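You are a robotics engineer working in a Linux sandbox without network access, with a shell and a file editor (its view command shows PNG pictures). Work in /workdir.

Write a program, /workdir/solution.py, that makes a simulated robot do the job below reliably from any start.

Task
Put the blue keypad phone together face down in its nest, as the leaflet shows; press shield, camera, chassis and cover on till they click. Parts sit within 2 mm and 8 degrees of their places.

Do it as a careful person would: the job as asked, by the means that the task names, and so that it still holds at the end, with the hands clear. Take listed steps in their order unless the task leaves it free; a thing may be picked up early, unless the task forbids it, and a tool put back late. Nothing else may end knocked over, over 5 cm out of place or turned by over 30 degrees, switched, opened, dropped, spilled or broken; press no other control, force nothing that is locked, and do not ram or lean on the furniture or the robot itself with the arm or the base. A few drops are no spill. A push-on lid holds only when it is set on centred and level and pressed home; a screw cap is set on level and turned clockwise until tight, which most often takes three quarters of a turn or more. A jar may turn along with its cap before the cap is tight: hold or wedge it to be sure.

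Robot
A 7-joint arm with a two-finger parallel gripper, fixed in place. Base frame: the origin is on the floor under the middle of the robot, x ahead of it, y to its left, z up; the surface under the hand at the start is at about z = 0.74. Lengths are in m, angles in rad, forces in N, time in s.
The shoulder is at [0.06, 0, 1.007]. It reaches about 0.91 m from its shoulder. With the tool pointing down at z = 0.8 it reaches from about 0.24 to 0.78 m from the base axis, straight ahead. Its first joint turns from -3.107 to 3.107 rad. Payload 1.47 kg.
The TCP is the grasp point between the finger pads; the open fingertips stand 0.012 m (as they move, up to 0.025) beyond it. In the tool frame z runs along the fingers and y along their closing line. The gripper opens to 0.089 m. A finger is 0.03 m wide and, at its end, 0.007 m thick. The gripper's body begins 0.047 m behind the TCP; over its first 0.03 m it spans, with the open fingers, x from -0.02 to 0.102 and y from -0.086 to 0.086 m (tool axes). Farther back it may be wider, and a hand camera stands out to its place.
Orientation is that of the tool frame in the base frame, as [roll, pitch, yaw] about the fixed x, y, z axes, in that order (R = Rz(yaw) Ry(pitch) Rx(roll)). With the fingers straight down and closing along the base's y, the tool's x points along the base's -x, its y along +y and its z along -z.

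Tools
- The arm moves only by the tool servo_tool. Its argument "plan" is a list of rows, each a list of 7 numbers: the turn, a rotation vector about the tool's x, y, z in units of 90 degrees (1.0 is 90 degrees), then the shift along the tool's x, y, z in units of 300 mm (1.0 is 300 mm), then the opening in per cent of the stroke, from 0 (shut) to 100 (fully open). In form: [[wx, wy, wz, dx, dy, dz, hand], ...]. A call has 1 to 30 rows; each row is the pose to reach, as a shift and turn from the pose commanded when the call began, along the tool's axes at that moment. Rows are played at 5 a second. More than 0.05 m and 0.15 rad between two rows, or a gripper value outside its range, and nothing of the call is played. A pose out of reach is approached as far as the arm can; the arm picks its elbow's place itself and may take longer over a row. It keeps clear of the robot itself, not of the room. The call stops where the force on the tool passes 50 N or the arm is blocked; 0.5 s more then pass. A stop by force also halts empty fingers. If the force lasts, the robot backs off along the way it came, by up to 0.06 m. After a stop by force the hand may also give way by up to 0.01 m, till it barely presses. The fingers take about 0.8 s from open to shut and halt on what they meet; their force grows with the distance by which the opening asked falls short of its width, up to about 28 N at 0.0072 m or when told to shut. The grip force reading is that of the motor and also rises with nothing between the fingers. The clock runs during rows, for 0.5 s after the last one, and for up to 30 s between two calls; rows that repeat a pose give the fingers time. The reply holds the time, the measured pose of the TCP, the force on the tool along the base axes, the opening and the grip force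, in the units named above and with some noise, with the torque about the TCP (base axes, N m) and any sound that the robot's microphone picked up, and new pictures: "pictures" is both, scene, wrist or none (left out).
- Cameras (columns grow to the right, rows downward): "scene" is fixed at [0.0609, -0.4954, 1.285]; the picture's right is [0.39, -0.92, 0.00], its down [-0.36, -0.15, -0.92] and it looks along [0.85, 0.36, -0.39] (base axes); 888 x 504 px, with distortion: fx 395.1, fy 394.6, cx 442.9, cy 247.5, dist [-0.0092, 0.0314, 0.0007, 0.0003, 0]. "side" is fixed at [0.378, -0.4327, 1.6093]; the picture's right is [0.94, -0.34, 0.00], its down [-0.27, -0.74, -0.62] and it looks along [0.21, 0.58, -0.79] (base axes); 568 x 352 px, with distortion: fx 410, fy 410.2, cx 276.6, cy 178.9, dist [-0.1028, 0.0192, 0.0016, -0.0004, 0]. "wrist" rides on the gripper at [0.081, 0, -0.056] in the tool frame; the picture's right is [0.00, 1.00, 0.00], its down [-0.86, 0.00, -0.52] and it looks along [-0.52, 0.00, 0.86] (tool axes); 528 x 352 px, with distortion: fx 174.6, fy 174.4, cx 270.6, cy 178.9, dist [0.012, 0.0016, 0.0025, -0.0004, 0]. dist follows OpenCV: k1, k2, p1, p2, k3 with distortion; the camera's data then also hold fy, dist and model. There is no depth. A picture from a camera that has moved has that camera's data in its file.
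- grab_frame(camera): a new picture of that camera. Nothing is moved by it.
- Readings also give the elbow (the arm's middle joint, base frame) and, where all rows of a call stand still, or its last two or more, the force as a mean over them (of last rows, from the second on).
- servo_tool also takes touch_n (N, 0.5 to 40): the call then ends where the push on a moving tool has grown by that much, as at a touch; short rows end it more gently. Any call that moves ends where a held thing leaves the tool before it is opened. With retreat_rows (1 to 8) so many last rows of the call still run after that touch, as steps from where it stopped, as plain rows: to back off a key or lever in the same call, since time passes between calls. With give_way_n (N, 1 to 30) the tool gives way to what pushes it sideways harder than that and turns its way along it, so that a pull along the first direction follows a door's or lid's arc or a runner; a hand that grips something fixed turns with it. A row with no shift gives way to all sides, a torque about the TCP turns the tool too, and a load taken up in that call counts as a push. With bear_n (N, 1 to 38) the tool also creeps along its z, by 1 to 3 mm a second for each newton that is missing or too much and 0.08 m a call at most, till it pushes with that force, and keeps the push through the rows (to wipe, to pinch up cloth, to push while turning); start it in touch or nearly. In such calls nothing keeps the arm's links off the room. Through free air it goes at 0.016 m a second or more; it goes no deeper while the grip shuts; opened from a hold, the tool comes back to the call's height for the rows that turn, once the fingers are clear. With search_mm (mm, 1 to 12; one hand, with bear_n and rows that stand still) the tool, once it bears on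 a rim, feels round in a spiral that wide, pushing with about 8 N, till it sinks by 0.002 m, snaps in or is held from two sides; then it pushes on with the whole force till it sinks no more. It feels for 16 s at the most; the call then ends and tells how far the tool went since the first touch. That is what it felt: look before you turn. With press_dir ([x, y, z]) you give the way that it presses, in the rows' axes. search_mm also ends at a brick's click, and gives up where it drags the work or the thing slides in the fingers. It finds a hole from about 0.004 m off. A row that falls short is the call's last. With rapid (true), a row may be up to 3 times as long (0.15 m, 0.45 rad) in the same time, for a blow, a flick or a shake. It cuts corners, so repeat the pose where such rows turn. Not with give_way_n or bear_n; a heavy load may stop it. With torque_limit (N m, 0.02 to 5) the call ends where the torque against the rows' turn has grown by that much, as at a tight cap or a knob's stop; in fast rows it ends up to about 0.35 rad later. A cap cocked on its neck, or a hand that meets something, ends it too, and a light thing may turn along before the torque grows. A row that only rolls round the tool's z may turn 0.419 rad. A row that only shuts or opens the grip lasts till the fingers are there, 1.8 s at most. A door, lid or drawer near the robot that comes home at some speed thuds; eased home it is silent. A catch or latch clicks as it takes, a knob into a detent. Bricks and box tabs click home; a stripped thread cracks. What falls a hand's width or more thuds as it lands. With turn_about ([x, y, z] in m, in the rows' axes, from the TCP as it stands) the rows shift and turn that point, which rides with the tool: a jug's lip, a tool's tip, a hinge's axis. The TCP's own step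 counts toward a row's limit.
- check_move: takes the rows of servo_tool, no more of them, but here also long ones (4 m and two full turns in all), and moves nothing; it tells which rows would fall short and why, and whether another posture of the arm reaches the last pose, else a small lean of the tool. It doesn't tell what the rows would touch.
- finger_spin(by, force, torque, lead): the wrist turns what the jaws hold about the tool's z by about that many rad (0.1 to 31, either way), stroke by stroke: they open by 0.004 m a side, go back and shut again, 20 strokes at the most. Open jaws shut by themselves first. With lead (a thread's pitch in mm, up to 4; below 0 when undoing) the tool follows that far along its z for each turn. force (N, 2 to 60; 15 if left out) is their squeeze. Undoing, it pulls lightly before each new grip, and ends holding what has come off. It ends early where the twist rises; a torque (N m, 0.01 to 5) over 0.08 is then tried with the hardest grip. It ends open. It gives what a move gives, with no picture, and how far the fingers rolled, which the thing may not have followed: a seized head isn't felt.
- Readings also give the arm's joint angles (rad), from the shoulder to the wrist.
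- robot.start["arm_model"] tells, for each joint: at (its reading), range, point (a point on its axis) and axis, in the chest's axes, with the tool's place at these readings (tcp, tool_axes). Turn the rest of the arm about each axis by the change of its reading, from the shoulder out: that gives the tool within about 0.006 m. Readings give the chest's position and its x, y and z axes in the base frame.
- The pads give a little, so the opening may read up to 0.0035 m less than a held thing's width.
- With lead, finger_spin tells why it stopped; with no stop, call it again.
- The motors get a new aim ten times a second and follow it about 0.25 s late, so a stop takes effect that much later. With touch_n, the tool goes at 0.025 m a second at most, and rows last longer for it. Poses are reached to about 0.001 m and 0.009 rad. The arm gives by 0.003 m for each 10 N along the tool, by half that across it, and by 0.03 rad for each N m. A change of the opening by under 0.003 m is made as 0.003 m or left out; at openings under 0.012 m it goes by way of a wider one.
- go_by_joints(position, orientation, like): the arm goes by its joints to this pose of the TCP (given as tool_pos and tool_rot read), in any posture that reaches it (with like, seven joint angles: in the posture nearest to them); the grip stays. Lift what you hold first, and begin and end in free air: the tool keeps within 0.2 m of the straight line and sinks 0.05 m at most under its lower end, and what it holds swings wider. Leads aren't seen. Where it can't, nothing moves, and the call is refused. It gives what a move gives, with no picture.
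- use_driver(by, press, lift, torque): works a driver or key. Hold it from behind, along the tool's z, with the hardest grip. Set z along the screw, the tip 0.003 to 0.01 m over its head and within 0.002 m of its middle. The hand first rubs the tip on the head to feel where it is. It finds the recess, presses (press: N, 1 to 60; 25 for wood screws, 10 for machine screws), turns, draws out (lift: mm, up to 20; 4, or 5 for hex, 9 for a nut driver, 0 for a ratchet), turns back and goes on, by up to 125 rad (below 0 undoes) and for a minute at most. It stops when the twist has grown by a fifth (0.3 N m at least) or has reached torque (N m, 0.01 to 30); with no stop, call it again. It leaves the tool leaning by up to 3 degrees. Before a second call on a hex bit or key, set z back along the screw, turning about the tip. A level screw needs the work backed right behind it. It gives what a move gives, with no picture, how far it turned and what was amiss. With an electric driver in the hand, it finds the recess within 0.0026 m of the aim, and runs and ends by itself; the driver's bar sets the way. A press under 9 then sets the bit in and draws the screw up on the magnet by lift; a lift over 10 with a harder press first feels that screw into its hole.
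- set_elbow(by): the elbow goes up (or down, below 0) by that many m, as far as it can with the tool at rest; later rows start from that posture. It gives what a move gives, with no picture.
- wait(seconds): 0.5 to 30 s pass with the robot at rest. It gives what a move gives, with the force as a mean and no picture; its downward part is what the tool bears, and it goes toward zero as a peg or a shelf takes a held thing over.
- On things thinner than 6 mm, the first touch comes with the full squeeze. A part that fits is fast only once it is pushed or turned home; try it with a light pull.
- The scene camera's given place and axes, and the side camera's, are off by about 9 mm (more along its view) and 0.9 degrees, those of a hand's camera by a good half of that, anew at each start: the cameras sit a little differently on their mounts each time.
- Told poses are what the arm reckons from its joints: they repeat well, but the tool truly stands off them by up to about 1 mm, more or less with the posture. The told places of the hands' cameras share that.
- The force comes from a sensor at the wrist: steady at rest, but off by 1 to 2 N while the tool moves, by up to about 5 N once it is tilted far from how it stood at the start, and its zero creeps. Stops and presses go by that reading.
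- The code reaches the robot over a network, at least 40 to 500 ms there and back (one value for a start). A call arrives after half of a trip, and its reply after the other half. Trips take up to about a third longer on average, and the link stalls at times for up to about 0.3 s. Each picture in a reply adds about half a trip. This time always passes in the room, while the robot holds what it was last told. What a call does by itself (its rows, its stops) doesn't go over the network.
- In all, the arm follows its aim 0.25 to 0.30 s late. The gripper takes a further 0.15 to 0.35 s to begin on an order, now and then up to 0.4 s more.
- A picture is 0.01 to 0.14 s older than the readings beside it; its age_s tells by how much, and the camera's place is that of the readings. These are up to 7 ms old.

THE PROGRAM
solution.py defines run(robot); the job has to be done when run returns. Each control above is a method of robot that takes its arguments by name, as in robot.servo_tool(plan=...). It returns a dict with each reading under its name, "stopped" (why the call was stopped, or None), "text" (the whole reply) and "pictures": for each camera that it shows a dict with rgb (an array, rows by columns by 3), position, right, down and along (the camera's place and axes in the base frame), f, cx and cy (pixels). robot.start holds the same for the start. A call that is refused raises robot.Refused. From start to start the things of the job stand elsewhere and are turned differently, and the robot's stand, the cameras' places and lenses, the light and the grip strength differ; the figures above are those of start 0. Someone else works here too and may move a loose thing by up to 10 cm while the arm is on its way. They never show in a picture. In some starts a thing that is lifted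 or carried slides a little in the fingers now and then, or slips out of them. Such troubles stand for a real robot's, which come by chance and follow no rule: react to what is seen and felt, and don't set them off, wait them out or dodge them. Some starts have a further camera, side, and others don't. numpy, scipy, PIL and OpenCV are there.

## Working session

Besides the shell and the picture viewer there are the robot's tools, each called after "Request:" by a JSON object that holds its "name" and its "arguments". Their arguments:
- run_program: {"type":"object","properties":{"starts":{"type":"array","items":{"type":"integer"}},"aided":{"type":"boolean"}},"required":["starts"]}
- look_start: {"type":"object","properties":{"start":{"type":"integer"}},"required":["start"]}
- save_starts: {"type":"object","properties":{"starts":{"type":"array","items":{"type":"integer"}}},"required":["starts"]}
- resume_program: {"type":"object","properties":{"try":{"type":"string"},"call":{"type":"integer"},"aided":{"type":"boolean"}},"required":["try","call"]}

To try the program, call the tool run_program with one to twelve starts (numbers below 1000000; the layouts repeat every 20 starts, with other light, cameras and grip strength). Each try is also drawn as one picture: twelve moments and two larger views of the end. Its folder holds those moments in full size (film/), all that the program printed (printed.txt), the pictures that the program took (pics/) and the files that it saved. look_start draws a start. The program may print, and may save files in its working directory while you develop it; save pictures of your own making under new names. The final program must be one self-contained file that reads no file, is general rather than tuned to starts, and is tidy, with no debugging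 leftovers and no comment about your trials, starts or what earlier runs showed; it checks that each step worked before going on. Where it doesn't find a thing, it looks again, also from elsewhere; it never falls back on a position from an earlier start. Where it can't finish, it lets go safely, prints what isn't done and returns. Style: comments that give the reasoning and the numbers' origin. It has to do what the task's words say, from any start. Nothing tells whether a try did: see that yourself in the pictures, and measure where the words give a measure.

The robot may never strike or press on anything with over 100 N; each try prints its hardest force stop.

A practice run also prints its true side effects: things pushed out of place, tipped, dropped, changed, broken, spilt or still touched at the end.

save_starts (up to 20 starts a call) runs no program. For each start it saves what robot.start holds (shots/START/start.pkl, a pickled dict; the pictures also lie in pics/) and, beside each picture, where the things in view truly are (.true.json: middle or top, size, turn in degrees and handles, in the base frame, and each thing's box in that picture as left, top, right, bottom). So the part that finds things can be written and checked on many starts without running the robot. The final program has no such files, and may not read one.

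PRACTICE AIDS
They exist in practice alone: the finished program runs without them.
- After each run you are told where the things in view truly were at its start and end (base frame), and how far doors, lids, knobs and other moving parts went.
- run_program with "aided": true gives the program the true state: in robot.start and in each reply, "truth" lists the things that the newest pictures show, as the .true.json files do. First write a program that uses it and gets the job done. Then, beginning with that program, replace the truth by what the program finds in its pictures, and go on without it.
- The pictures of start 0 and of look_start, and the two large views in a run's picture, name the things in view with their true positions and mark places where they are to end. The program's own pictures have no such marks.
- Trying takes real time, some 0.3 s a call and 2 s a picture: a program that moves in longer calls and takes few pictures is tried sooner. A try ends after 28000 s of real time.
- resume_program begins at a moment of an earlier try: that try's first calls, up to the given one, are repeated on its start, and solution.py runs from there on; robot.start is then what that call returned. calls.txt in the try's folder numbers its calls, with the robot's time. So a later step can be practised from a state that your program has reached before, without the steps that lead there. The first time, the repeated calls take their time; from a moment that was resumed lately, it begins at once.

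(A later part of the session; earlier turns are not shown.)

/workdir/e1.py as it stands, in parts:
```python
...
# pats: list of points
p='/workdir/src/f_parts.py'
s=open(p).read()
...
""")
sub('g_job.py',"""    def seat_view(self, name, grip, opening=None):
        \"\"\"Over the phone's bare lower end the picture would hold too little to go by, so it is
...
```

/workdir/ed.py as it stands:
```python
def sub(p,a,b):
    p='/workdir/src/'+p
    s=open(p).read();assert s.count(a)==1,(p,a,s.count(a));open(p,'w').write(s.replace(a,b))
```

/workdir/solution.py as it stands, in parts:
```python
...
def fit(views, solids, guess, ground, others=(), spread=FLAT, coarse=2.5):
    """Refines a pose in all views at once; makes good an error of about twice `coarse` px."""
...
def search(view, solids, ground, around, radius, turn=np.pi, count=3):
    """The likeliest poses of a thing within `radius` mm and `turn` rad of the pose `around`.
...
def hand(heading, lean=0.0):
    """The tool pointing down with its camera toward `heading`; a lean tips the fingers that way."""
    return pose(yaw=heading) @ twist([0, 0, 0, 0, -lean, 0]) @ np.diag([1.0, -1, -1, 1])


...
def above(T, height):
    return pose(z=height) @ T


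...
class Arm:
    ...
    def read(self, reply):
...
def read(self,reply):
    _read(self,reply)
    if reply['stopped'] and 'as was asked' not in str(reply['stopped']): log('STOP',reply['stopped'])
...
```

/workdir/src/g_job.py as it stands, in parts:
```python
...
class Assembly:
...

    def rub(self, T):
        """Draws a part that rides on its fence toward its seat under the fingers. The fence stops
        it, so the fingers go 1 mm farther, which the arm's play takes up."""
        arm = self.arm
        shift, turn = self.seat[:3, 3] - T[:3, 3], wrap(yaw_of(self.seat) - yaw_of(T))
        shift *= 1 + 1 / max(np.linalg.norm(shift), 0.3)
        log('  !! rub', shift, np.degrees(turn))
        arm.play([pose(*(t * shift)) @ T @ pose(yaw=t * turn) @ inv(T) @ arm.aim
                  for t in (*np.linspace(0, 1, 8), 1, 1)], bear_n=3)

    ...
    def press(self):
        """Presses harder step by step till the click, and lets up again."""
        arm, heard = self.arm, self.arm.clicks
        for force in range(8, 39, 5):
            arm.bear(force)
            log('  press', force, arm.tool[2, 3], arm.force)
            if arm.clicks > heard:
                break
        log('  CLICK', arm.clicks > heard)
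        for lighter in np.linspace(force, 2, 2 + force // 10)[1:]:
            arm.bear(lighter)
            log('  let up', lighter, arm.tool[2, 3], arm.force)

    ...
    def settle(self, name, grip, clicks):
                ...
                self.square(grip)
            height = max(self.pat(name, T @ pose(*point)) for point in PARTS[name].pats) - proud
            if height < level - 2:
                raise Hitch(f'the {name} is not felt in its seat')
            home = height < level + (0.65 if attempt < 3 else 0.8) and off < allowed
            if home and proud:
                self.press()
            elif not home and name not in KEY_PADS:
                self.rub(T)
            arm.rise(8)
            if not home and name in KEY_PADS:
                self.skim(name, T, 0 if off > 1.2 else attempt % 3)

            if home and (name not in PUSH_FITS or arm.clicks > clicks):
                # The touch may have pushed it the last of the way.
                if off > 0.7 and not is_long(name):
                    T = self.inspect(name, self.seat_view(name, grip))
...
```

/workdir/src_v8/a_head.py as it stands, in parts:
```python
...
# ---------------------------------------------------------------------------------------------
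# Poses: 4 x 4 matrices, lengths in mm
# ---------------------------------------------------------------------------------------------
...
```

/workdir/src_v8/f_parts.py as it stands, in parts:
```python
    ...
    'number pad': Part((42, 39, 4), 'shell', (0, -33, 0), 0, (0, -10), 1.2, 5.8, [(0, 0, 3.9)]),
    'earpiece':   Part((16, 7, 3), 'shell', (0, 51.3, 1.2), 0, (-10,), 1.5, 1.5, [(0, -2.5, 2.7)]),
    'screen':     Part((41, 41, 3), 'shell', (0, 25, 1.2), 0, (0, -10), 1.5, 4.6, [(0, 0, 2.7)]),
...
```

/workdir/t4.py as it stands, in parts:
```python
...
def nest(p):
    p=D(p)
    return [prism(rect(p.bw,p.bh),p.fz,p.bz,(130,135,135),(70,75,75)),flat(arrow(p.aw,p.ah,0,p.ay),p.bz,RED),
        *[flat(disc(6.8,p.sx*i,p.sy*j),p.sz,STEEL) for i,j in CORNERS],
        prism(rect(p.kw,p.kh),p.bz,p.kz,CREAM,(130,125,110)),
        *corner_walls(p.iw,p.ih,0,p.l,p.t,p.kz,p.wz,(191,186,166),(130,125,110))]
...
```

Request:
{"name": "run_program", "arguments": {"starts": [139,199,219,239,259,279,140,141,142,143], "aided": true}}

```text
start 139: the program ran to its end; ended at 1119 s after 549 calls; force stops 1, the hardest at 50 N; side effects: none; picture: runs/056_start139/film.png
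truly, at the start (base frame, m): blue front shell middle [0.265, 0.547, 0.756], turned -61.0 degrees; white number pad middle [0.621, 0.41, 0.755], turned -45.0 degrees; green menu pad middle [0.466, 0.353, 0.755], turned -45.0 degrees; long green board middle [0.179, 0.7, 0.754], turned -61.0 degrees; small screen module middle [0.568, 0.463, 0.754], turned -45.0 degrees; white torch module middle [0.59, 0.332, 0.755], turned -45.0 degrees; coin motor middle [0.627, 0.296, 0.755], turned -45.0 degrees; ringer speaker middle [0.519, 0.3, 0.755], turned -45.0 degrees; yellow sim card middle [0.57, 0.25, 0.753], turned -45.0 degrees; small grey battery middle [0.377, 0.619, 0.756], turned -61.0 degrees; steel board shield middle [0.676, 0.356, 0.755], turned -45.0 degrees; rear chassis middle [0.222, 0.623, 0.757], turned -61.0 degrees; blue battery cover middle [0.313, 0.732, 0.756], turned 29.0 degrees; module rest middle [0.574, 0.356, 0.746], turned -45.0 degrees
truly, at the end (base frame, m): blue front shell middle [0.489, 0.556, 0.757], turned -45.0 degrees; white number pad middle [0.465, 0.532, 0.756], turned -45.0 degrees; green menu pad middle [0.485, 0.552, 0.756], turned -45.0 degrees; long green board middle [0.489, 0.556, 0.76], turned -45.0 degrees; small screen module middle [0.507, 0.574, 0.757], turned -45.0 degrees; white torch module middle [0.532, 0.579, 0.762], turned -45.0 degrees; coin motor middle [0.511, 0.6, 0.761], turned -43.0 degrees; ringer speaker middle [0.456, 0.523, 0.762], turned -44.0 degrees; yellow sim card middle [0.482, 0.55, 0.76], turned -44.0 degrees; small grey battery middle [0.483, 0.549, 0.765], turned -46.0 degrees; steel board shield middle [0.508, 0.575, 0.761], turned -44.0 degrees; rear chassis middle [0.489, 0.556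, 0.761], turned -45.0 degrees; blue battery cover middle [0.489, 0.556, 0.766], turned -44.0 degrees; module rest middle [0.574, 0.356, 0.746], turned -45.0 degrees; housing rest middle [0.27, 0.65, 0.746], turned -61.0 degrees; leaflet middle [0.654, 0.721, 0.873], turned -44.0 degrees

start 199: the program ran to its end; ended at 1052 s after 537 calls; force stops 0; side effects: none; picture: runs/056_start199/film.png
truly, at the start (base frame, m): blue front shell middle [0.265, 0.546, 0.756], turned -61.0 degrees; white number pad middle [0.621, 0.41, 0.755], turned -45.0 degrees; green menu pad middle [0.466, 0.353, 0.755], turned -45.0 degrees; long green board middle [0.179, 0.7, 0.754], turned -61.0 degrees; small screen module middle [0.568, 0.463, 0.754], turned -45.0 degrees; black earpiece middle [0.515, 0.407, 0.754], turned -45.0 degrees; ringer speaker middle [0.519, 0.3, 0.755], turned -45.0 degrees; yellow sim card middle [0.57, 0.249, 0.753], turned -45.0 degrees; small grey battery middle [0.377, 0.619, 0.756], turned -61.0 degrees; steel board shield middle [0.676, 0.356, 0.755], turned -45.0 degrees; rear chassis middle [0.222, 0.623, 0.757], turned -61.0 degrees; blue battery cover middle [0.313, 0.732, 0.756], turned 29.0 degrees; module rest middle [0.574, 0.355, 0.746], turned -45.0 degrees
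truly, at the end (base frame, m): blue front shell middle [0.489, 0.555, 0.757], turned -45.0 degrees; white number pad middle [0.466, 0.532, 0.756], turned -45.0 degrees; green menu pad middle [0.485, 0.552, 0.756], turned -45.0 degrees; long green board middle [0.489, 0.555, 0.76], turned -45.0 degrees; small screen module middle [0.507, 0.573, 0.757], turned -45.0 degrees; ringer speaker middle [0.457, 0.522, 0.762], turned -45.0 degrees; yellow sim card middle [0.483, 0.549, 0.76], turned -45.0 degrees; small grey battery middle [0.483, 0.549, 0.765], turned -45.0 degrees; steel board shield middle [0.508, 0.574, 0.761], turned -46.0 degrees; rear chassis middle [0.489, 0.555, 0.761], turned -45.0 degrees; blue battery cover middle [0.489, 0.555, 0.766], turned -45.0 degrees; module rest middle [0.574, 0.355, 0.746], turned -45.0 degrees; housing rest middle [0.27, 0.65, 0.746], turned -61.0 degrees; leaflet middle [0.655, 0.721, 0.873], turned -44.0 degrees

start 219: the program ran to its end; ended at 1206 s after 562 calls; force stops 0; side effects: none; picture: runs/056_start219/film.png
truly, at the start (base frame, m): blue front shell middle [0.265, 0.547, 0.756], turned -61.0 degrees; white number pad middle [0.621, 0.41, 0.755], turned -45.0 degrees; green menu pad middle [0.466, 0.353, 0.755], turned -45.0 degrees; long green board middle [0.179, 0.7, 0.754], turned -61.0 degrees; small screen module middle [0.568, 0.463, 0.754], turned -45.0 degrees; black earpiece middle [0.515, 0.407, 0.754], turned -45.0 degrees; white torch module middle [0.59, 0.332, 0.755], turned -45.0 degrees; coin motor middle [0.627, 0.296, 0.755], turned -45.0 degrees; ringer speaker middle [0.519, 0.3, 0.755], turned -45.0 degrees; yellow sim card middle [0.57, 0.25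, 0.753], turned -45.0 degrees; small grey battery middle [0.377, 0.619, 0.756], turned -61.0 degrees; steel board shield middle [0.676, 0.356, 0.755], turned -45.0 degrees; square camera middle [0.552, 0.37, 0.755], turned -45.0 degrees; rear chassis middle [0.222, 0.623, 0.757], turned -61.0 degrees; blue battery cover middle [0.313, 0.732, 0.756], turned 29.0 degrees; module rest middle [0.574, 0.356, 0.746], turned -45.0 degrees
truly, at the end (base frame, m): blue front shell middle [0.489, 0.556, 0.757], turned -45.0 degrees; white number pad middle [0.465, 0.532, 0.756], turned -45.0 degrees; green menu pad middle [0.485, 0.552, 0.756], turned -45.0 degrees; long green board middle [0.489, 0.556, 0.76], turned -45.0 degrees; small screen module middle [0.507, 0.573, 0.757], turned -46.0 degrees; ringer speaker middle [0.456, 0.524, 0.762], turned -45.0 degrees; yellow sim card middle [0.483, 0.55, 0.76], turned -45.0 degrees; small grey battery middle [0.483, 0.549, 0.765], turned -44.0 degrees; steel board shield middle [0.508, 0.575, 0.761], turned -44.0 degrees; rear chassis middle [0.489, 0.556, 0.761], turned -45.0 degrees; blue battery cover middle [0.489, 0.556, 0.766], turned -45.0 degrees; module rest middle [0.574, 0.356, 0.746], turned -45.0 degrees; housing rest middle [0.27, 0.65, 0.746], turned -61.0 degrees; leaflet middle [0.654, 0.721, 0.873], turned -44.0 degrees

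start 239: the program ran to its end; ended at 1057 s after 552 calls; force stops 0; side effects: none; picture: runs/056_start239/film.png
truly, at the start (base frame, m): blue front shell middle [0.265, 0.547, 0.756], turned -61.0 degrees; white number pad middle [0.621, 0.41, 0.755], turned -45.0 degrees; green menu pad middle [0.466, 0.353, 0.755], turned -45.0 degrees; long green board middle [0.179, 0.7, 0.754], turned -61.0 degrees; small screen module middle [0.568, 0.463, 0.754], turned -45.0 degrees; black earpiece middle [0.515, 0.407, 0.754], turned -45.0 degrees; white torch module middle [0.59, 0.332, 0.755], turned -45.0 degrees; coin motor middle [0.627, 0.296, 0.755], turned -45.0 degrees; ringer speaker middle [0.519, 0.3, 0.755], turned -45.0 degrees; yellow sim card middle [0.57, 0.25, 0.753], turned -45.0 degrees; small grey battery middle [0.377, 0.619, 0.756], turned -61.0 degrees; steel board shield middle [0.676, 0.356, 0.755], turned -45.0 degrees; square camera middle [0.552, 0.37, 0.755], turned -45.0 degrees; rear chassis middle [0.222, 0.623, 0.757], turned -61.0 degrees; blue battery cover middle [0.313, 0.732, 0.756], turned 29.0 degrees; module rest middle [0.574, 0.356, 0.746], turned -45.0 degrees
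truly, at the end (base frame, m): blue front shell middle [0.489, 0.556, 0.757], turned -45.0 degrees; white number pad middle [0.465, 0.532, 0.756], turned -45.0 degrees; green menu pad middle [0.485, 0.552, 0.756], turned -45.0 degrees; long green board middle [0.489, 0.556, 0.76], turned -45.0 degrees; small screen module middle [0.507, 0.574, 0.757], turned -45.0 degrees; white torch module middle [0.533, 0.579, 0.762], turned -44.0 degrees; coin motor middle [0.511, 0.6, 0.761], turned -45.0 degrees; ringer speaker middle [0.456, 0.523, 0.762], turned -45.0 degrees; yellow sim card middle [0.483, 0.55, 0.76], turned -45.0 degrees; small grey battery middle [0.482, 0.55, 0.765], turned -45.0 degrees; steel board shield middle [0.508, 0.575, 0.761], turned -46.0 degrees; square camera middle [0.522, 0.589, 0.762], turned -45.0 degrees; rear chassis middle [0.489, 0.556, 0.761], turned -45.0 degrees; blue battery cover middle [0.489, 0.556, 0.766], turned -45.0 degrees; module rest middle [0.573, 0.355, 0.746], turned -45.0 degrees; housing rest middle [0.27, 0.65, 0.746], turned -61.0 degrees

start 259: the program ran to its end; ended at 1087 s after 567 calls; force stops 0; side effects: none; picture: runs/056_start259/film.png
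truly, at the start (base frame, m): blue front shell middle [0.265, 0.547, 0.756], turned -61.0 degrees; white number pad middle [0.621, 0.41, 0.755], turned -45.0 degrees; green menu pad middle [0.466, 0.353, 0.755], turned -45.0 degrees; long green board middle [0.179, 0.7, 0.754], turned -61.0 degrees; small screen module middle [0.568, 0.463, 0.754], turned -45.0 degrees; black earpiece middle [0.515, 0.407, 0.754], turned -45.0 degrees; white torch module middle [0.59, 0.332, 0.755], turned -45.0 degrees; coin motor middle [0.627, 0.296, 0.755], turned -45.0 degrees; ringer speaker middle [0.519, 0.3, 0.755], turned -45.0 degrees; yellow sim card middle [0.57, 0.25, 0.753], turned -45.0 degrees; small grey battery middle [0.377, 0.619, 0.756], turned -61.0 degrees; steel board shield middle [0.676, 0.356, 0.755], turned -45.0 degrees; square camera middle [0.552, 0.37, 0.755], turned -45.0 degrees; rear chassis middle [0.222, 0.623, 0.757], turned -61.0 degrees; blue battery cover middle [0.313, 0.732, 0.756], turned 29.0 degrees; module rest middle [0.574, 0.356, 0.746], turned -45.0 degrees
truly, at the end (base frame, m): blue front shell middle [0.489, 0.555, 0.757], turned -45.0 degrees; white number pad middle [0.465, 0.532, 0.756], turned -45.0 degrees; green menu pad middle [0.485, 0.552, 0.756], turned -45.0 degrees; long green board middle [0.489, 0.556, 0.76], turned -45.0 degrees; small screen module middle [0.506, 0.573, 0.757], turned -45.0 degrees; white torch module middle [0.533, 0.578, 0.762], turned -45.0 degrees; coin motor middle [0.512, 0.6, 0.761], turned -44.0 degrees; ringer speaker middle [0.456, 0.523, 0.762], turned -45.0 degrees; yellow sim card middle [0.483, 0.549, 0.76], turned -45.0 degrees; small grey battery middle [0.483, 0.549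, 0.765], turned -45.0 degrees; steel board shield middle [0.508, 0.575, 0.761], turned -45.0 degrees; rear chassis middle [0.489, 0.555, 0.761], turned -45.0 degrees; blue battery cover middle [0.489, 0.555, 0.766], turned -45.0 degrees; module rest middle [0.574, 0.356, 0.746], turned -45.0 degrees; housing rest middle [0.27, 0.65, 0.746], turned -61.0 degrees; leaflet middle [0.654, 0.721, 0.873], turned -44.0 degrees

start 279: the program ran to its end; ended at 1099 s after 522 calls; force stops 1, the hardest at 50 N; side effects: none; picture: runs/056_start279/film.png
truly, at the start (base frame, m): blue front shell middle [0.265, 0.547, 0.756], turned -61.0 degrees; white number pad middle [0.621, 0.41, 0.755], turned -45.0 degrees; green menu pad middle [0.466, 0.353, 0.755], turned -45.0 degrees; long green board middle [0.179, 0.7, 0.754], turned -61.0 degrees; small screen module middle [0.568, 0.463, 0.754], turned -45.0 degrees; black earpiece middle [0.515, 0.407, 0.754], turned -45.0 degrees; white torch module middle [0.59, 0.332, 0.755], turned -45.0 degrees; coin motor middle [0.627, 0.296, 0.755], turned -45.0 degrees; ringer speaker middle [0.519, 0.3, 0.755], turned -45.0 degrees; yellow sim card middle [0.57, 0.25, 0.753], turned -45.0 degrees; small grey battery middle [0.377, 0.619, 0.756], turned -61.0 degrees; steel board shield middle [0.676, 0.356, 0.755], turned -45.0 degrees; square camera middle [0.552, 0.37, 0.755], turned -45.0 degrees; rear chassis middle [0.222, 0.623, 0.757], turned -61.0 degrees; blue battery cover middle [0.313, 0.732, 0.756], turned 29.0 degrees; housing rest middle [0.27, 0.65, 0.746], turned -61.0 degrees
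truly, at the end (base frame, m): blue front shell middle [0.489, 0.556, 0.757], turned -45.0 degrees; white number pad middle [0.465, 0.533, 0.756], turned -45.0 degrees; green menu pad middle [0.485, 0.552, 0.756], turned -45.0 degrees; long green board middle [0.488, 0.556, 0.76], turned -45.0 degrees; small screen module middle [0.506, 0.574, 0.757], turned -45.0 degrees; black earpiece middle [0.525, 0.593, 0.757], turned -46.0 degrees; white torch module middle [0.532, 0.579, 0.762], turned -45.0 degrees; coin motor middle [0.511, 0.6, 0.761], turned -42.0 degrees; ringer speaker middle [0.456, 0.523, 0.762], turned -44.0 degrees; yellow sim card middle [0.482, 0.55, 0.76], turned -45.0 degrees; small grey battery middle [0.482, 0.55, 0.765], turned -45.0 degrees; steel board shield middle [0.507, 0.575, 0.761], turned -46.0 degrees; square camera middle [0.521, 0.589, 0.762], turned -46.0 degrees; rear chassis middle [0.489, 0.556, 0.761], turned -45.0 degrees; blue battery cover middle [0.489, 0.556, 0.766], turned -45.0 degrees; module rest middle [0.574, 0.356, 0.746], turned -45.0 degrees

start 140: the program ran to its end; ended at 1069 s after 549 calls; force stops 0; side effects: none; picture: runs/056_start140/film.png
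truly, at the start (base frame, m): blue front shell middle [0.614, 0.213, 0.756], turned -86.0 degrees; white number pad middle [0.716, -0.116, 0.755], turned -106.0 degrees; green menu pad middle [0.591, -0.007, 0.755], turned -106.0 degrees; long green board middle [0.601, 0.388, 0.754], turned -86.0 degrees; small screen module middle [0.737, -0.044, 0.754], turned -106.0 degrees; coin motor middle [0.619, -0.176, 0.755], turned -106.0 degrees; ringer speaker middle [0.571, -0.079, 0.755], turned -106.0 degrees; yellow sim card middle [0.551, -0.148, 0.753], turned -106.0 degrees; small grey battery middle [0.746, 0.23, 0.756], turned -86.0 degrees; steel board shield middle [0.695, -0.19, 0.755], turned -106.0 degrees; rear chassis middle [0.607, 0.3, 0.757], turned -86.0 degrees; blue battery cover middle [0.736, 0.36, 0.756], turned 4.0 degrees; module rest middle [0.646, -0.101, 0.746], turned -106.0 degrees; ribbed rest middle [0.659, -0.403, 0.745], turned -90.0 degrees
truly, at the end (base frame, m): blue front shell middle [0.639, 0.096, 0.757], turned -90.0 degrees; white number pad middle [0.605, 0.097, 0.756], turned -90.0 degrees; green menu pad middle [0.633, 0.097, 0.756], turned -90.0 degrees; long green board middle [0.638, 0.096, 0.76], turned -90.0 degrees; small screen module middle [0.663, 0.096, 0.757], turned -90.0 degrees; ringer speaker middle [0.592, 0.096, 0.762], turned -90.0 degrees; yellow sim card middle [0.629, 0.096, 0.76], turned -90.0 degrees; small grey battery middle [0.63, 0.097, 0.765], turned -90.0 degrees; steel board shield middle [0.665, 0.096, 0.761], turned -91.0 degrees; rear chassis middle [0.639, 0.096, 0.761], turned -90.0 degrees; blue battery cover middle [0.639, 0.096, 0.766], turned -90.0 degrees; module rest middle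 [0.646, -0.1, 0.746], turned -106.0 degrees; housing rest middle [0.662, 0.304, 0.746], turned -86.0 degrees; leaflet middle [0.911, 0.125, 0.873], turned -91.0 degrees

start 141: the program ran to its end; ended at 1040 s after 546 calls; force stops 0; side effects: none; picture: runs/056_start141/film.png
truly, at the start (base frame, m): blue front shell middle [0.33, 0.544, 0.756], turned -52.0 degrees; white number pad middle [0.716, 0.377, 0.755], turned -52.0 degrees; green menu pad middle [0.554, 0.341, 0.755], turned -52.0 degrees; long green board middle [0.221, 0.682, 0.754], turned -52.0 degrees; small screen module middle [0.67, 0.437, 0.754], turned -52.0 degrees; ringer speaker middle [0.6, 0.282, 0.755], turned -52.0 degrees; yellow sim card middle [0.644, 0.225, 0.753], turned -52.0 degrees; small grey battery middle [0.429, 0.633, 0.756], turned -52.0 degrees; steel board shield middle [0.763, 0.316, 0.755], turned -52.0 degrees; rear chassis middle [0.275, 0.613, 0.757], turned -52.0 degrees; blue battery cover middle [0.348, 0.735, 0.756], turned 38.0 degrees; housing rest middle [0.318, 0.647, 0.746], turned -52.0 degrees
truly, at the end (base frame, m): blue front shell middle [0.489, 0.485, 0.757], turned -45.0 degrees; white number pad middle [0.466, 0.461, 0.756], turned -45.0 degrees; green menu pad middle [0.485, 0.481, 0.756], turned -45.0 degrees; long green board middle [0.489, 0.485, 0.76], turned -45.0 degrees; small screen module middle [0.507, 0.503, 0.757], turned -45.0 degrees; ringer speaker middle [0.456, 0.453, 0.762], turned -45.0 degrees; yellow sim card middle [0.483, 0.479, 0.76], turned -45.0 degrees; small grey battery middle [0.482, 0.479, 0.765], turned -45.0 degrees; steel board shield middle [0.508, 0.504, 0.761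], turned -45.0 degrees; rear chassis middle [0.489, 0.485, 0.761], turned -45.0 degrees; blue battery cover middle [0.489, 0.485, 0.766], turned -45.0 degrees; module rest middle [0.662, 0.329, 0.746], turned -52.0 degrees; housing rest middle [0.319, 0.648, 0.746], turned -51.0 degrees; leaflet middle [0.668, 0.699, 0.873], turned -43.0 degrees

start 142: the program ran to its end; ended at 1123 s after 512 calls; force stops 0; side effects: none; picture: runs/056_start142/film.png
truly, at the start (base frame, m): blue front shell middle [0.5, 0.221, 0.756], turned -81.0 degrees; white number pad middle [0.707, -0.095, 0.755], turned -78.0 degrees; green menu pad middle [0.546, -0.057, 0.755], turned -78.0 degrees; long green board middle [0.473, 0.395, 0.754], turned -81.0 degrees; small screen module middle [0.692, -0.021, 0.754], turned -78.0 degrees; black earpiece middle [0.617, -0.039, 0.754], turned -78.0 degrees; ringer speaker middle [0.561, -0.13, 0.755], turned -78.0 degrees; yellow sim card middle [0.576, -0.201, 0.753], turned -78.0 degrees; small grey battery middle [0.63, 0.249, 0.756], turned -81.0 degrees; steel board shield middle [0.723, -0.17, 0.755], turned -78.0 degrees; rear chassis middle [0.486, 0.308, 0.757], turned -81.0 degrees; blue battery cover middle [0.61, 0.377, 0.756], turned 9.0 degrees; module rest middle [0.638, -0.114, 0.746], turned -78.0 degrees; ribbed rest middle [0.659, -0.403, 0.745], turned -90.0 degrees
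truly, at the end (base frame, m): blue front shell middle [0.639, 0.097, 0.757], turned -90.0 degrees; white number pad middle [0.605, 0.097, 0.756], turned -90.0 degrees; green menu pad middle [0.633, 0.097, 0.756], turned -90.0 degrees; long green board middle [0.638, 0.097, 0.76], turned -90.0 degrees; small screen module middle [0.664, 0.097, 0.757], turned -90.0 degrees; ringer speaker middle [0.592, 0.097, 0.762], turned -90.0 degrees; yellow sim card middle [0.629, 0.097, 0.76], turned -90.0 degrees; small grey battery middle [0.63, 0.097, 0.765], turned -91.0 degrees; steel board shield middle [0.665, 0.097, 0.761], turned -90.0 degrees; rear chassis middle [0.639, 0.097, 0.761], turned -90.0 degrees; blue battery cover middle [0.639, 0.097, 0.766], turned -90.0 degrees; module rest middle [0.638, -0.114, 0.746], turned -78.0 degrees; housing rest middle [0.54, 0.316, 0.746], turned -81.0 degrees; leaflet middle [0.899, 0.082, 0.873], turned -92.0 degrees

start 143: the program ran to its end; ended at 1164 s after 524 calls; force stops 0; side effects: none; picture: runs/056_start143/film.png
truly, at the start (base frame, m): blue front shell middle [0.583, 0.22, 0.756], turned -90.0 degrees; white number pad middle [0.729, -0.087, 0.755], turned -77.0 degrees; green menu pad middle [0.567, -0.053, 0.755], turned -77.0 degrees; long green board middle [0.583, 0.396, 0.754], turned -90.0 degrees; small screen module middle [0.712, -0.014, 0.754], turned -77.0 degrees; black earpiece middle [0.637, -0.033, 0.754], turned -77.0 degrees; white torch module middle [0.661, -0.136, 0.755], turned -77.0 degrees; coin motor middle [0.673, -0.187, 0.755], turned -77.0 degrees; ringer speaker middle [0.584, -0.126, 0.755], turned -77.0 degrees; yellow sim card middle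 [0.6, -0.196, 0.753], turned -77.0 degrees; small grey battery middle [0.716, 0.228, 0.756], turned -90.0 degrees; steel board shield middle [0.746, -0.162, 0.755], turned -77.0 degrees; square camera middle [0.649, -0.085, 0.755], turned -77.0 degrees; rear chassis middle [0.583, 0.308, 0.757], turned -90.0 degrees; blue battery cover middle [0.716, 0.358, 0.756], turned 0.0 degrees; module rest middle [0.66, -0.108, 0.746], turned -77.0 degrees
truly, at the end (base frame, m): blue front shell middle [0.639, 0.097, 0.757], turned -90.0 degrees; white number pad middle [0.605, 0.098, 0.756], turned -90.0 degrees; green menu pad middle [0.633, 0.097, 0.756], turned -90.0 degrees; long green board middle [0.639, 0.097, 0.76], turned -90.0 degrees; small screen module middle [0.664, 0.097, 0.757], turned -90.0 degrees; white torch module middle [0.685, 0.082, 0.762], turned -90.0 degrees; coin motor middle [0.685, 0.112, 0.761], turned -90.0 degrees; ringer speaker middle [0.593, 0.097, 0.762], turned -90.0 degrees; yellow sim card middle [0.629, 0.097, 0.76], turned -90.0 degrees; small grey battery middle [0.63, 0.098, 0.765], turned -90.0 degrees; steel board shield middle [0.666, 0.097, 0.761], turned -89.0 degrees; square camera middle [0.686, 0.097, 0.762], turned -89.0 degrees; rear chassis middle [0.639, 0.097, 0.761], turned -90.0 degrees; blue battery cover middle [0.639, 0.097, 0.766], turned -90.0 degrees; module rest middle [0.66, -0.108, 0.746], turned -77.0 degrees; housing rest middle [0.638, 0.308, 0.746], turned -90.0 degrees
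```

```bash
cd /workdir; python st.py 056; for r in 139 199 219 239 259 279; do sed -n '/INSTALL camera/,/INSTALL motor/p' runs/056_start$r/log.txt | grep -E 'RESULT|PAT|press|STOP' | cut -c1-90 | tr -s ' ' | tr '\n' ';'; echo; done
```

```text
056_start139 | earpiece:#149 !! rub [-1.68 -1.03 0. ] -0.27 | shield:#273 STOP stopped in row 3: the force on the tool passed its | camera:#304 !! square [-0.5 1.3 0.1] [-0.12 -0.08 -0.38 0.02]
056_start140
056_start141 | screen:#181 !! rub [ 2.7 -2.49 0. ] -0.71 | board:#236 !! rub [-1.76 -0.47 0. ] 0.37
056_start142 | speaker:#399 !! rub [-2.31 0.14 0. ] -0.08
056_start143 | speaker:#397 !! rub [-0.42 -2.43 0. ] 0.31 | speaker:#406 !! rub [-0.38 -2.65 0. ] 1.51
056_start199 | camera:#292 !! square [ 0.3 0.1 -0.1] [0.06 0.04 0.16 0.01]
056_start219 | number pad:#130 !! skim 0.75 [ 0.74 -0.68 -0. ] | shield:#275 !! rub [-1.33 0.07 0. ] -6.04 | camera:#323 !! square [ 0.2 -0.3 -0.5] [-0.15 0.15 0.18 0.01]
056_start239 | camera:#302 !! square [-0.2 0.4 0.3] [-0.2 0.18 -0.06 0.01]
056_start259 | earpiece:#153 !! rub [ 1.38 -0.53 0. ] 0.36 | earpiece:#162 !! rub [1.43 1.22 0. ] -0.43 | earpiece:#171 !! rub [1.06 1.54 0. ] -1.06 | camera:#320 !! square [ 0.1 -0.1 0.4] [ 0. -0.27 0.1 0.02]
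056_start279 | camera:#287 !! square [-0.2 0.1 0.5] [ 0.08 -0.2 0.04 -0.01] | camera:#298 STOP stopped in row 4: the force on the tool passed its
camera     spot>=0.84 next<=0.57 close>=0.79 slant>=0.87 seat>=0.64 whole>=0.64 off 0.29/0.69 pat 1.18..1.55 [8, 8, 8, 13, 13, 13, 18, 18, 18, 23]
screen     spot>=0.84 next<=0.39 close>=0.87 slant>=0.81 seat>=0.75 whole>=0.82 off 0.41/2.93 pat -0.49..1.37 
number pad spot>=0.83 next<=0.54 close>=0.88 slant>=0.92 seat>=0.89 whole>=0.72 off 0.49/1.05 pat -0.06..1.28 
earpiece   spot>=0.84 next<=0.57 close>=0.82 slant>=0.85 seat>=0.88 whole>=0.80 off 0.94/1.23 pat -0.41..0.78 
speaker    spot>=0.81 next<=0.44 close>=0.84 slant>=0.88 seat>=0.75 whole>=0.52 off 0.56/1.85 pat -0.07..0.41 
torch      spot>=0.84 next<=0.56 close>=0.82 slant>=0.87 seat>=0.94 whole>=0.42 off 0.26/0.46 pat -1.04..0.02 
chassis    spot>=0.78 next<=0.37 close>=0.78 slant>=0.80 seat>=0.57 whole>=0.73 off 0.71/0.95 pat 1.06..1.46 [23, 23, 23, 23, 28, 28, 28, 28, 28, 28]
cover      spot>=0.72 next<=0.29 close>=0.67 slant>=0.64 seat>=0.49 whole>=0.66 off 1.24/2.33 pat 1.16..1.48 [18, 18, 18, 23, 23, 23, 23, 23, 23, 28]
board      spot>=0.61 next<=0.40 close>=0.74 slant>=0.61 seat>=0.66 whole>=0.83 off 0.71/1.16 pat -0.65..2.17 
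battery    spot>=0.74 next<=0.55 close>=0.76 slant>=0.72 seat>=0.75 whole>=0.61 off 0.39/0.72 pat -0.21..0.42 
motor      spot>=0.63 next<=0.51 close>=0.71 slant>=0.37 seat>=0.88 whole>=0.51 off 0.52/0.63 pat -0.95..0.01 
shield     spot>=0.66 next<=0.48 close>=0.63 slant>=0.72 seat>=0.78 whole>=0.66 off 0.50/1.84 pat 0.73..1.37 [18, 18, 18, 18, 23, 23, 23, 28, 28, 28]
menu pad   spot>=0.59 next<=0.44 close>=0.65 slant>=0.65 seat>=0.92 whole>=0.65 off 0.43/0.71 pat -0.05..0.31 
SIM        spot>=0.58 next<=0.29 close>=0.77 slant>=0.78 seat>=0.77 whole>=0.61 off 0.52/1.15 pat -0.22..0.29 
shell      spot>=0.53 next<=0.41 close>=0.72 slant>=0.65 seat>=0.65 whole>=0.00 off 0.39/0.54 pat -0.23..0.25 
#298 RESULT 0.65 [0.21 0.15 0.02] 0.21 TRUE [523, 589] yaw -41.0 tilt 0 z [761, 765];#313 PAT 1.31 -0.06 [-0.1 1.1 1.9];#314 press 8 792.30 [-0.5 1.3 6.6];#315 press 13 791.10 [ 0.6 1.6 11.2];
#290 RESULT 0.67 [ 0.3 0.16 -0.06] 0.31 TRUE [522, 588] yaw -40.0 tilt 0 z [761, 765];#301 PAT 1.12 -0.06 [0.5 0.1 1.8];#302 press 8 790.40 [0.4 0.2 7.2];#303 press 13 789.90 [ 0.5 0.4 11. ];#304 press 18 789.20 [-0.3 -1.4 17. ];
#320 RESULT 0.67 [-0.23 0.06 -0.39] 0.26 TRUE [521, 590] yaw -39.0 tilt 0 z [761, 765];#332 PAT 1.37 0.02 [ 0.4 -0.3 1.3];#333 press 8 790.70 [0.7 0.3 6.6];#334 press 13 790.10 [ 0.9 0.6 11.1];#335 press 18 790.00 [ 0.3 -0.1 17.2];#336 press 23 789.60 [ 1.6 1.2 21.6];
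#299 RESULT 0.69 [-0.13 0.19 0.05] 0.20 TRUE [522, 589] yaw -45.0 tilt 0 z [761, 765];#311 PAT 1.34 -0.01 [0. 0.4 2.1];#312 press 8 789.40 [0.9 1. 5.9];
#311 RESULT 0.72 [ 0.69 -0.01 -0.09] 0.69 TRUE [522, 588] yaw -45.0 tilt 0 z [761, 765];#329 PAT 1.40 -0.09 [0.5 0.1 2.3];#330 press 8 789.90 [0.4 0.4 6.4];
#285 RESULT 0.64 [-0.09 0.07 0.02] 0.09 TRUE [521, 589] yaw -41.0 tilt 0 z [761, 765];#296 PAT 1.49 -0.06 [-0.3 0.6 2.3];#297 press 8 790.60 [0.4 0.4 6.8];#298 STOP stopped in row 4: the force on the tool passed its limit at 50 N (the readings a;#298 press 13 790.60 [-0.1 -0.3 2. ];
```

```bash
cd /workdir; grep -B7 -A6 STOP runs/056_start139/log.txt runs/056_start279/log.txt -h | cut -c1-330; sed -n '/INSTALL earpiece/,/INSTALL screen/p' runs/056_start259/log.txt | cut -c1-150; sed -n '/INSTALL speaker/,/recheck/p' runs/056_start143/log.txt | tail -22| cut -c1-150
```

```text
#265   whole 0.69 1.00 [ 0.06 -0.18  0.03] in nest [ 0.4  -1.23  0.36]
#265   carrier 0.69 0.88 [ 0.09 -0.04 -0.04]
#265   RESULT 0.85 [ 0.05 -0.31  0.34] 0.40 TRUE [508, 575] yaw -44.0 tilt 0 z [761, 764]
#270   PAT 0.98 0.00 [0.1 1.2 1.5]
#271   press 8 788.90 [0.9 2.1 6.1]
#272   press 13 788.50 [-0.2  1.4 11.5]
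#273    TEXT ['heard: snap']
#273 STOP stopped in row 3: the force on the tool passed its limit at 50 N (the readings are from after the stop); the commanded pose is now the measured one
#273   press 18 788.40 [-1.1 -0.2  2. ]
#273   CLICK True
#274   let up 10.00 787.70 [-0.4  0.8  8.4]
#275   let up 2.00 788.00 [-1.2  0.1  3.4]
#276 #### INSTALL camera t=566 cpu=101 ['joint angles: [0.96, 1.093, -0.105, 0.88, 0.093, 1.07, 1.653]'] [ 0.  0.  0.  0. -0. -0.]
#276 grip camera 0.25 0 0.00
--
#285   carrier 0.72 0.86 [ 0.07 -0.05 -0.1 ]
#285   RESULT 0.64 [-0.09  0.07  0.02] 0.09 TRUE [521, 589] yaw -41.0 tilt 0 z [761, 765]
#287   !! square [-0.2  0.1  0.5] [ 0.08 -0.2   0.04 -0.01]
#288   squared 9.20 [-0.2  0.4  0.4]
#296   PAT 1.49 -0.06 [-0.3  0.6  2.3]
#297   press 8 790.60 [0.4 0.4 6.8]
#298    TEXT ['heard: snap']
#298 STOP stopped in row 4: the force on the tool passed its limit at 50 N (the readings are from after the stop); the commanded pose is now the measured one
#298   press 13 790.60 [-0.1 -0.3  2. ]
#298   CLICK True
#299   let up 7.50 790.10 [-0.6 -0.5  6.3]
#300   let up 2.00 790.30 [-0.7 -0.2  3.4]
#301 #### INSTALL motor t=628 cpu=97 ['joint angles: [0.85, 1.173, 0.154, 0.757, -0.187, 1.035, 0.188]'] [ 0.  0.  0. -0. -0.  0.]
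#301 grip motor 0 -7 0.00
#120 #### INSTALL earpiece t=251 cpu=85 ['joint angles: [0.977, 0.887, -0.087, 1.239, 0.077, 1.019, 1.66]'] [-0.  0.  0. -0. -0. -0.]
#120 grip earpiece 0.25 0 0.00
#122   whole 0.85 1.00 [-0.13 -0.64 -0.02] in nest [-0.08 -0.71  0.03]
#122 grip earpiece 0.25 0 0.00
#124 == earpiece 0.86 [515.05 407.12 752.99 -45.09°] TRUE [515, 407] yaw -45.0 tilt 0 z [753, 756]
#124 grip earpiece 0.25 0 0.00
#126   located 0.87 0.86 [ 0.04 -0.   -0.41  0.    0.   -0.1 ] TRUE [515, 407] yaw -45.0 tilt 0 z [753, 756]
#129   gripped 15.90 18.00 [ 0.3 -0.2  0.7] [ 0.51 -0.19 -0.46 -0.1 ]
#130   in grip TRUE [515, 407] yaw -45.0 tilt 0 z [753, 756] [515.27 406.89 752.99 -45.15°]
#143   hover [-0.1  -0.06  6.62  0.02] [-0.1  0.   0.6]
#143   before release [524.79 591.55 761.80 -44.69°] 15.90 17.80
#148   score 0.95 [-0.15  0.28 -0.    0.   -0.   -0.51]
#148   whole 0.86 1.00 [ 0.15  0.48 -0.15] in nest [ 0.07 -0.24 -0.12]
#148   RESULT 0.95 [-0.44 -0.19 -0.36] 0.46 TRUE [525, 592] yaw -45.0 tilt 16 z [755, 760]
#153   PAT 0.80 0.03 [0.5 0.  2.4]
#153   !! rub [ 1.38 -0.53  0.  ] 0.36
#157   score 0.91 [ 0.23 -1.17  0.   -0.    0.    0.26]
#157   whole 0.86 1.00 [ 0.15 -0.3  -0.17] in nest [ 0.22 -0.54 -0.29]
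#157   RESULT 0.91 [-0.07 -0.88  0.43] 0.94 TRUE [525, 591] yaw -45.0 tilt 17 z [755, 760]
#162   PAT 0.74 0.03 [0.6 0.7 1.9]
#162   !! rub [1.43 1.22 0.  ] -0.43
#166   score 0.94 [ 0.22 -0.76 -0.   -0.    0.    1.01]
#166   whole 0.86 1.00 [ 0.01  0.09 -0.05] in nest [ 0.23 -0.44 -0.34]
#166   RESULT 0.94 [ 0.16 -0.85  1.06] 1.00 TRUE [525, 590] yaw -45.0 tilt 18 z [755, 760]
#171   PAT 0.81 0.03 [ 0.1 -0.5  2.2]
#171   !! rub [1.06 1.54 0.  ] -1.06
#175   score 0.95 [ 0.09 -0.59  0.    0.    0.    0.42]
#175   whole 0.87 1.00 [-0.24  0.31 -0.26] in nest [-0.01 -0.14 -0.6 ]
#175   RESULT 0.95 [ 0.1  -0.89  0.67] 0.99 TRUE [525, 591] yaw -45.0 tilt 17 z [755, 760]
#180   PAT 0.60 0.03 [0.4 0.4 2. ]
#183   score 0.93 [ 0.02 -1.09  0.   -0.    0.    0.62]
#183   whole 0.86 1.00 [ 0.05 -0.03 -0.03] in nest [ 0.04 -0.17 -0.63]
#183   RESULT 0.93 [-0.06 -1.05  0.65] 1.14 TRUE [525, 591] yaw -45.0 tilt 17 z [755, 760]
#183 #### INSTALL screen t=373 cpu=89 ['joint angles: [0.808, 0.721, 0.152, 1.56, -0.223, 0.63, 0.295]'] [-0.07 -0.41 -0.79  0.08 -0.05 -0.18]
#392   score 0.91 [-1.44  1.06  0.   -0.    0.   -0.36]
#392   whole 0.68 0.30 [-0.19  0.31 -0.43] in nest [-0.   -0.08 -0.56]
#392   carrier 0.51 0.22 [0.23 0.49 0.38]
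#392   RESULT 0.91 [-1.44  0.26 -0.31] 1.48 TRUE [593, 97] yaw -90.0 tilt 0 z [759, 764]
#397   PAT 0.37 -0.00 [-0.4  0.9  2.8]
#397   !! rub [-0.42 -2.43  0.  ] 0.31
#401   score 0.89 [-0.61 -0.03  0.    0.    0.   -0.76]
#401   whole 0.65 0.31 [ 0.26 -0.27  0.59] in nest [ 0.25 -0.35  0.03]
#401   carrier 0.55 0.23 [0.41 0.46 0.55]
#401   RESULT 0.89 [-1.65  0.28 -1.51] 1.85 TRUE [593, 96] yaw -90.0 tilt 0 z [759, 764]
#406   PAT 0.02 -0.00 [-0.7  0.4  3.2]
#406   !! rub [-0.38 -2.65  0.  ] 1.51
#410   score 0.88 [-1.79  0.32  0.   -0.    0.   -1.5 ]
#410   whole 0.67 0.31 [-0.22  0.19 -0.2 ] in nest [ 0.02 -0.16 -0.17]
#410   carrier 0.54 0.23 [0.57 0.49 0.47]
#410   RESULT 0.88 [-1.49  0.09 -1.21] 1.65 TRUE [593, 96] yaw -90.0 tilt 0 z [759, 764]
#415   PAT 0.18 -0.00 [-0.6  0.7  2.8]
#418   score 0.89 [-1.55  0.22  0.    0.    0.   -0.61]
#418   whole 0.68 0.32 [ 0.05  0.06 -0.46] in nest [ 0.07 -0.1  -0.63]
#418   carrier 0.51 0.23 [0.12 0.27 0.66]
#418   RESULT 0.89 [-0.94  0.38 -0.34] 0.98 TRUE [593, 96] yaw -90.0 tilt 0 z [759, 764]
#418 ## recheck motor
```

```bash
cd /workdir && sed -n '/INSTALL screen/,/INSTALL camera/p' runs/056_start259/log.txt | grep -E 'INSTALL|recheck|RESULT|PAT|MOVED' | cut -c1-150; grep -E 'MOVED|END' runs/056_start259/log.txt | cut -c1-400; echo; for d in runs/047* runs/049* runs/051* runs/056*; do echo -n "${d:5} "; sed -n '/INSTALL earpiece/,/INSTALL screen/p' $d/log.txt | grep -E 'RESULT|PAT' | sed -E 's/.*RESULT \S+ (\[[^]]*\]).*tilt ([0-9]+).*/\1 t\2/; s/.*PAT (\S+) (\S+).*/P\1(\2)/' | tr -s ' ' | tr '\n' ' '; sed -n '/INSTALL earpiece/,/INSTALL screen/p' $d/log.txt | grep 'grip earp' | tail -1 | cut -d' ' -f4,5; done
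```

```text
#183 #### INSTALL screen t=373 cpu=89 ['joint angles: [0.808, 0.721, 0.152, 1.56, -0.223, 0.63, 0.295]'] [-0.07 -0.41 -0.79  0.08 -0.05 -0.18]
#211   RESULT 0.96 [-0.17 -0.3   0.31] 0.41 TRUE [507, 573] yaw -45.0 tilt 0 z [755, 758]
#218   PAT -0.43 0.06 [ 0.2 -0.1  2.5]
#219 ## recheck menu pad
#221   RESULT 0.94 [-0.26  0.26  0.72] 0.52 TRUE [485, 552] yaw -45.0 tilt 0 z [754, 758]
#221 ## recheck number pad
#223   RESULT 0.94 [-0.28 -0.27  0.22] 0.36 TRUE [465, 533] yaw -45.0 tilt 0 z [754, 758]
#223 ## recheck earpiece
#225   RESULT 0.92 [-0.03 -1.16  0.24] 1.20 TRUE [525, 591] yaw -45.0 tilt 17 z [755, 760]
#225 #### INSTALL board t=440 cpu=92 ['joint angles: [0.806, 0.822, 0.175, 1.314, -0.15, 1.016, 0.227]'] [-0.12 -0.25 -0.17  0.02  0.13 -0.04]
#249   !! MOVED earpiece* [ 0.71 50.2   4.   17.  ] -> [ 0.   50.91  3.    0.  ]
#249   RESULT 0.71 [0.   0.25 0.78] 0.78 TRUE [489, 556] yaw -45.0 tilt 0 z [758, 761]
#254   PAT -0.41 0.03 [ 0.2 -0.3  2.1]
#259   PAT -0.19 0.03 [-0.3 -0.8  2.9]
#260 #### INSTALL shield t=505 cpu=96 ['joint angles: [0.972, 0.922, -0.091, 1.175, 0.091, 1.049, 1.653]'] [-0. -0.  0.  0. -0. -0.]
#280   RESULT 0.86 [ 0.21 -0.16 -0.88] 0.39 TRUE [508, 575] yaw -45.0 tilt 0 z [761, 764]
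#285   PAT 0.84 0.00 [ 0.  -0.2  2.3]
#293 #### INSTALL camera t=565 cpu=99 ['joint angles: [0.962, 1.117, -0.113, 0.834, 0.098, 1.105, 1.669]'] [-0.  0.  0.  0. -0.  0.]
#249   !! MOVED earpiece* [ 0.71 50.2   4.   17.  ] -> [ 0.   50.91  3.    0.  ]
#567 END menupad*[0,-6,2,0]numberpad*[0,-34,2,0]earpiece*[0,51,3,0]screen*[0,24,3,0]board*[0,0,6,0]shield*[1,26,7,0]camera*[0,47,8,0]motor*[-16,47,7,0]torch*[14,47,8,0]SIM*[0,-8,6,0]speaker*[0,-47,8,0]chassis*[0,0,7,0]battery*[1,-9,11,0]

047_start110 [0.03 0.66 0.51] t0 P-0.59(-0.19) [-0.02 0.38 0.05] t0 0 -10
047_start111 [-0.12 1.1 3.32] t16 P-0.08(0.02) [ 0.14 0.34 -1.32] t0 P-0.52(0.02) 0 -10
047_start112 [-0.19 0.79 0.41] t0 P-0.41(-0.00) [-0.12 0.32 1.07] t0 0 -10
047_start113 [-0.25 0.3 1.11] t0 P-0.36(0.07) 0 -10
047_start114 [ 0.04 0.53 -0.62] t0 P-0.04(0.02) 0 -10
047_start115 [-0.44 0.91 1.24] t0 P-0.13(0.06) [-0.47 0.2 0.33] t0 0 -10
047_start116 [-0.28 0.25 -0.26] t0 P-0.17(0.03) 0 -10
047_start117 [ 0.06 0.5 -0.56] t0 P0.09(-0.04) 0 -10
047_start118 [-0.38 0.21 0.56] t0 P-0.02(0.04) 0 -10
047_start119 [0.04 0.57 0.17] t0 P0.16(-0.12) 0.25 0
049_start120 [-0.08 1.02 -0.55] t0 P0.33(0.60) [-0.12 0.34 -0.08] t0 0 -10
049_start121 [-0.16 0.16 0.21] t0 P0.04(0.12) 0 -10
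049_start122 [-0.37 0.1 0.13] t0 P-0.23(0.03) 0 -10
049_start123 [-0.12 0.69 -1.42] t0 P0.44(0.43) [ 0.05 0.42 -1.4 ] t0 0 -10
049_start124 [ 0.13 0.22 -0.22] t0 P-0.01(0.00) 0 -10
049_start125 [-0.57 0.97 0.22] t0 P-0.27(0.10) [-0.34 0.12 0.42] t0 0 -10
049_start126 [0.14 0.68 0.01] t0 P-0.03(0.18) 0 -10
049_start127 [ 0.25 0.82 -0.18] t0 P-0.02(0.22) [ 0.18 0.04 -0.03] t0 0 -10
049_start128 [-0.06 0.82 0.6 ] t0 P-0.25(0.05) [-0.19 0.43 1.16] t0 0 -10
049_start129 [-0.39 1.02 -0.11] t0 P-0.24(-0.21) [-0.38 0.21 -0.07] t0 0 -10
049_start132 [ 0.24 1.04 -0.09] t0 P-0.00(0.17) [0.32 0.45 0.29] t0 0 -10
049_start139 [0.02 0.97 0.68] t0 P0.59(-0.07) [0.2 0.45 0.15] t0 P0.55(-0.07) 0.25 0
051_start130 [0.12 1.07 0.4 ] t0 P-0.10(0.07) [0.21 0.37 0.34] t0 0 -10
051_start131 [ 0.08 0.61 -0.13] t0 P-0.47(-0.13) 0 -10
051_start133 [-0.38 0.95 -0.77] t0 P0.24(0.46) [-0.34 0.31 -0.65] t0 0 -10
051_start134 [-0.06 0.46 0.01] t0 P-0.29(0.00) 0 -10
051_start135 [-0.41 1.05 -0.31] t0 P-0.02(0.02) [-0.37 0.32 -0.73] t0 0 -10
051_start136 [-0.43 0.93 0.2 ] t0 P-0.15(0.08) [-0.28 0.2 -0.2 ] t0 0 -10
051_start137 [-0.15 0.97 0.4 ] t0 P0.02(0.01) [-0.35 0.23 0.31] t0 0 -10
051_start138 [0.17 1.1 0.19] t0 P-0.05(0.10) [0.18 0.69 0.33] t0 0 -10
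051_start139 [0.24 1.06 0.5 ] t0 P0.51(0.03) [0.17 0.97 0.45] t0 0.25 0
051_start159 [-0.08 1.08 -1.72] t0 P0.60(0.04) [ 0.02 1.02 -1.34] t0 P0.43(0.04) [-0.22 1.12 -1.04] t0 0.25 0
051_start179 [ 0.24 1.04 -0.06] t0 P0.32(-0.02) [0.12 1.1 0.77] t0 0.25 0
051_start199 [0.09 0.31 0.1 ] t0 P0.29(0.01) 0.25 0
056_start139 [0.23 0.94 0.27] t0 P0.72(0.01) [0.13 1.15 0.53] t0 P0.61(0.01) [0.34 0.86 0.56] t0 0.25 0
056_start140 [ 0.27 0.95 -0.13] t0 P0.04(0.22) [ 0.26 0.56 -0.53] t0 0 -10
056_start141 [-0.52 0.98 0.18] t0 P-0.09(0.04) [-0.6 0.31 -0.3 ] t0 0 -10
056_start142 [-0.3 0.98 -0.4 ] t0 P-0.22(0.19) [-0.19 0.43 -0.09] t0 0 -10
056_start143 [0.2 0.26 0.26] t0 P-0.20(-0.02) 0 -10
056_start199 [-0.17 0.77 -0.75] t0 P0.16(0.02) [-0.25 0.82 -1.11] t0 0.25 0
056_start219 [-0.5 0.93 0.35] t0 P0.31(0.02) [-0.52 0.78 0.31] t0 0.25 0
056_start239 [ 0.06 0.64 -1.03] t0 P0.35(-0.01) [ 0.07 0.46 -0.6 ] t0 0.25 0
056_start259 [-0.44 -0.19 -0.36] t16 P0.80(0.03) [-0.07 -0.88 0.43] t17 P0.74(0.03) [ 0.16 -0.85 1.06] t18 P0.81(0.03) [ 0.1 -0.89 0.67] t17 P0.60(0.03) [-0.06 -1.05 0.65] t17 0.25 0
056_start279 [-0.13 0.76 -0.54] t0 P0.60(0.05) [-0.12 0.77 -0.5 ] t0 0.25 0
```

```bash
cd /workdir && cat > /tmp/e.py <<'E'
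from ed import sub
sub('g_job.py','''        for lighter in np.linspace(force, 2, 2 + force // 10)[1:]:
''','''        for lighter in np.linspace(np.clip(arm.force[2], 2, force), 2, 2 + force // 10)[1:]:
''')
sub('g_job.py','''    def rub(self, T):
        """Draws a part that rides on its fence toward its seat under the fingers. The fence stops
        it, so the fingers go 1 mm farther, which the arm's play takes up."""
''','''    def rub(self, T, beyond):
        """Draws a part that rides on its fence toward its seat under the fingers. The fence stops
        it, so the fingers go `beyond` mm farther, for the arm's give and the phone's play in its nest."""
''')
sub('g_job.py','shift *= 1 + 1 / max(','shift *= 1 + beyond / max(')
sub('g_job.py','self.rub(T)','self.rub(T, 1 + min(attempt, 2))')
sub('f_parts.py',"(0, 51.3, 1.2)","(0, 51.6, 1.2)")
s=open('src/a_head.py').read()
open('src/a_head.py','w').write('''"""Puts the blue keypad phone together, face down in its nest.

All seeing is done with the hand's camera, by fitting drawings of the things to its pictures.

1. Find the nest, and use it to measure where the camera truly sits on the hand.
2. Find the fifteen parts on their rests beside the nest.
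3. For each part, in the leaflet's order: look at its seat, look at the part, grip it, and let it
   slide into its seat from just above. Then look and feel that it is in, rub it in if it rides on
   an edge, and press it till it clicks if it is a push fit.

A part that slips or has been moved is sought again. Lengths are in mm, angles in rad, forces in N.
"""

'''+s.replace('# Poses: 4 x 4 matrices, lengths in mm','# Poses: 4 x 4 matrices'))
E
PYTHONPATH=. python /tmp/e.py; python build.py; python -m pyflakes solution.py; python -m pycodestyle --max-line-length=120 solution.py | head; awk 'length>112{print FILENAME": "FNR": "length}' solution.py | tr '\n' ' '; python - <<'E'
import ast,re,collections
src=open('/workdir/solution.py').read();t=ast.parse(src)
names=collections.Counter(re.findall(r'[A-Za-z_]\w*',src))
for n in ast.walk(t):
    if isinstance(n,(ast.FunctionDef,ast.ClassDef)) and names[n.name]<2: print('unused def',n.name)
    if isinstance(n,ast.FunctionDef):
        st={x.id for x in ast.walk(n) if isinstance(x,ast.Name) and isinstance(x.ctx,ast.Store)}|{a.arg for a in n.args.args}
        ld={x.id for x in ast.walk(n) if isinstance(x,ast.Name) and isinstance(x.ctx,ast.Load)}
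        if st-ld-{'_'}: print(n.name,st-ld-{'_'})
for n in t.body:
    if isinstance(n,ast.Assign):
        for x in ast.walk(n.targets[0]):
            if isinstance(x,ast.Name) and names[x.id]<2: print('unused',x.id)
print([w for w in ('log','show','truth','D') if re.search(r'(?<![\w.])%s\('%w,src)])
E
```

```text
built 1376 lines []
solution.py: 682: 113 solution.py: 909: 113 solution.py: 1055: 114 solution.py: 1059: 117 solution.py: 1147: 113 install {'attempt'}
[]
python3.13: No module named pyflakes
python3.13: No module named pycodestyle
```

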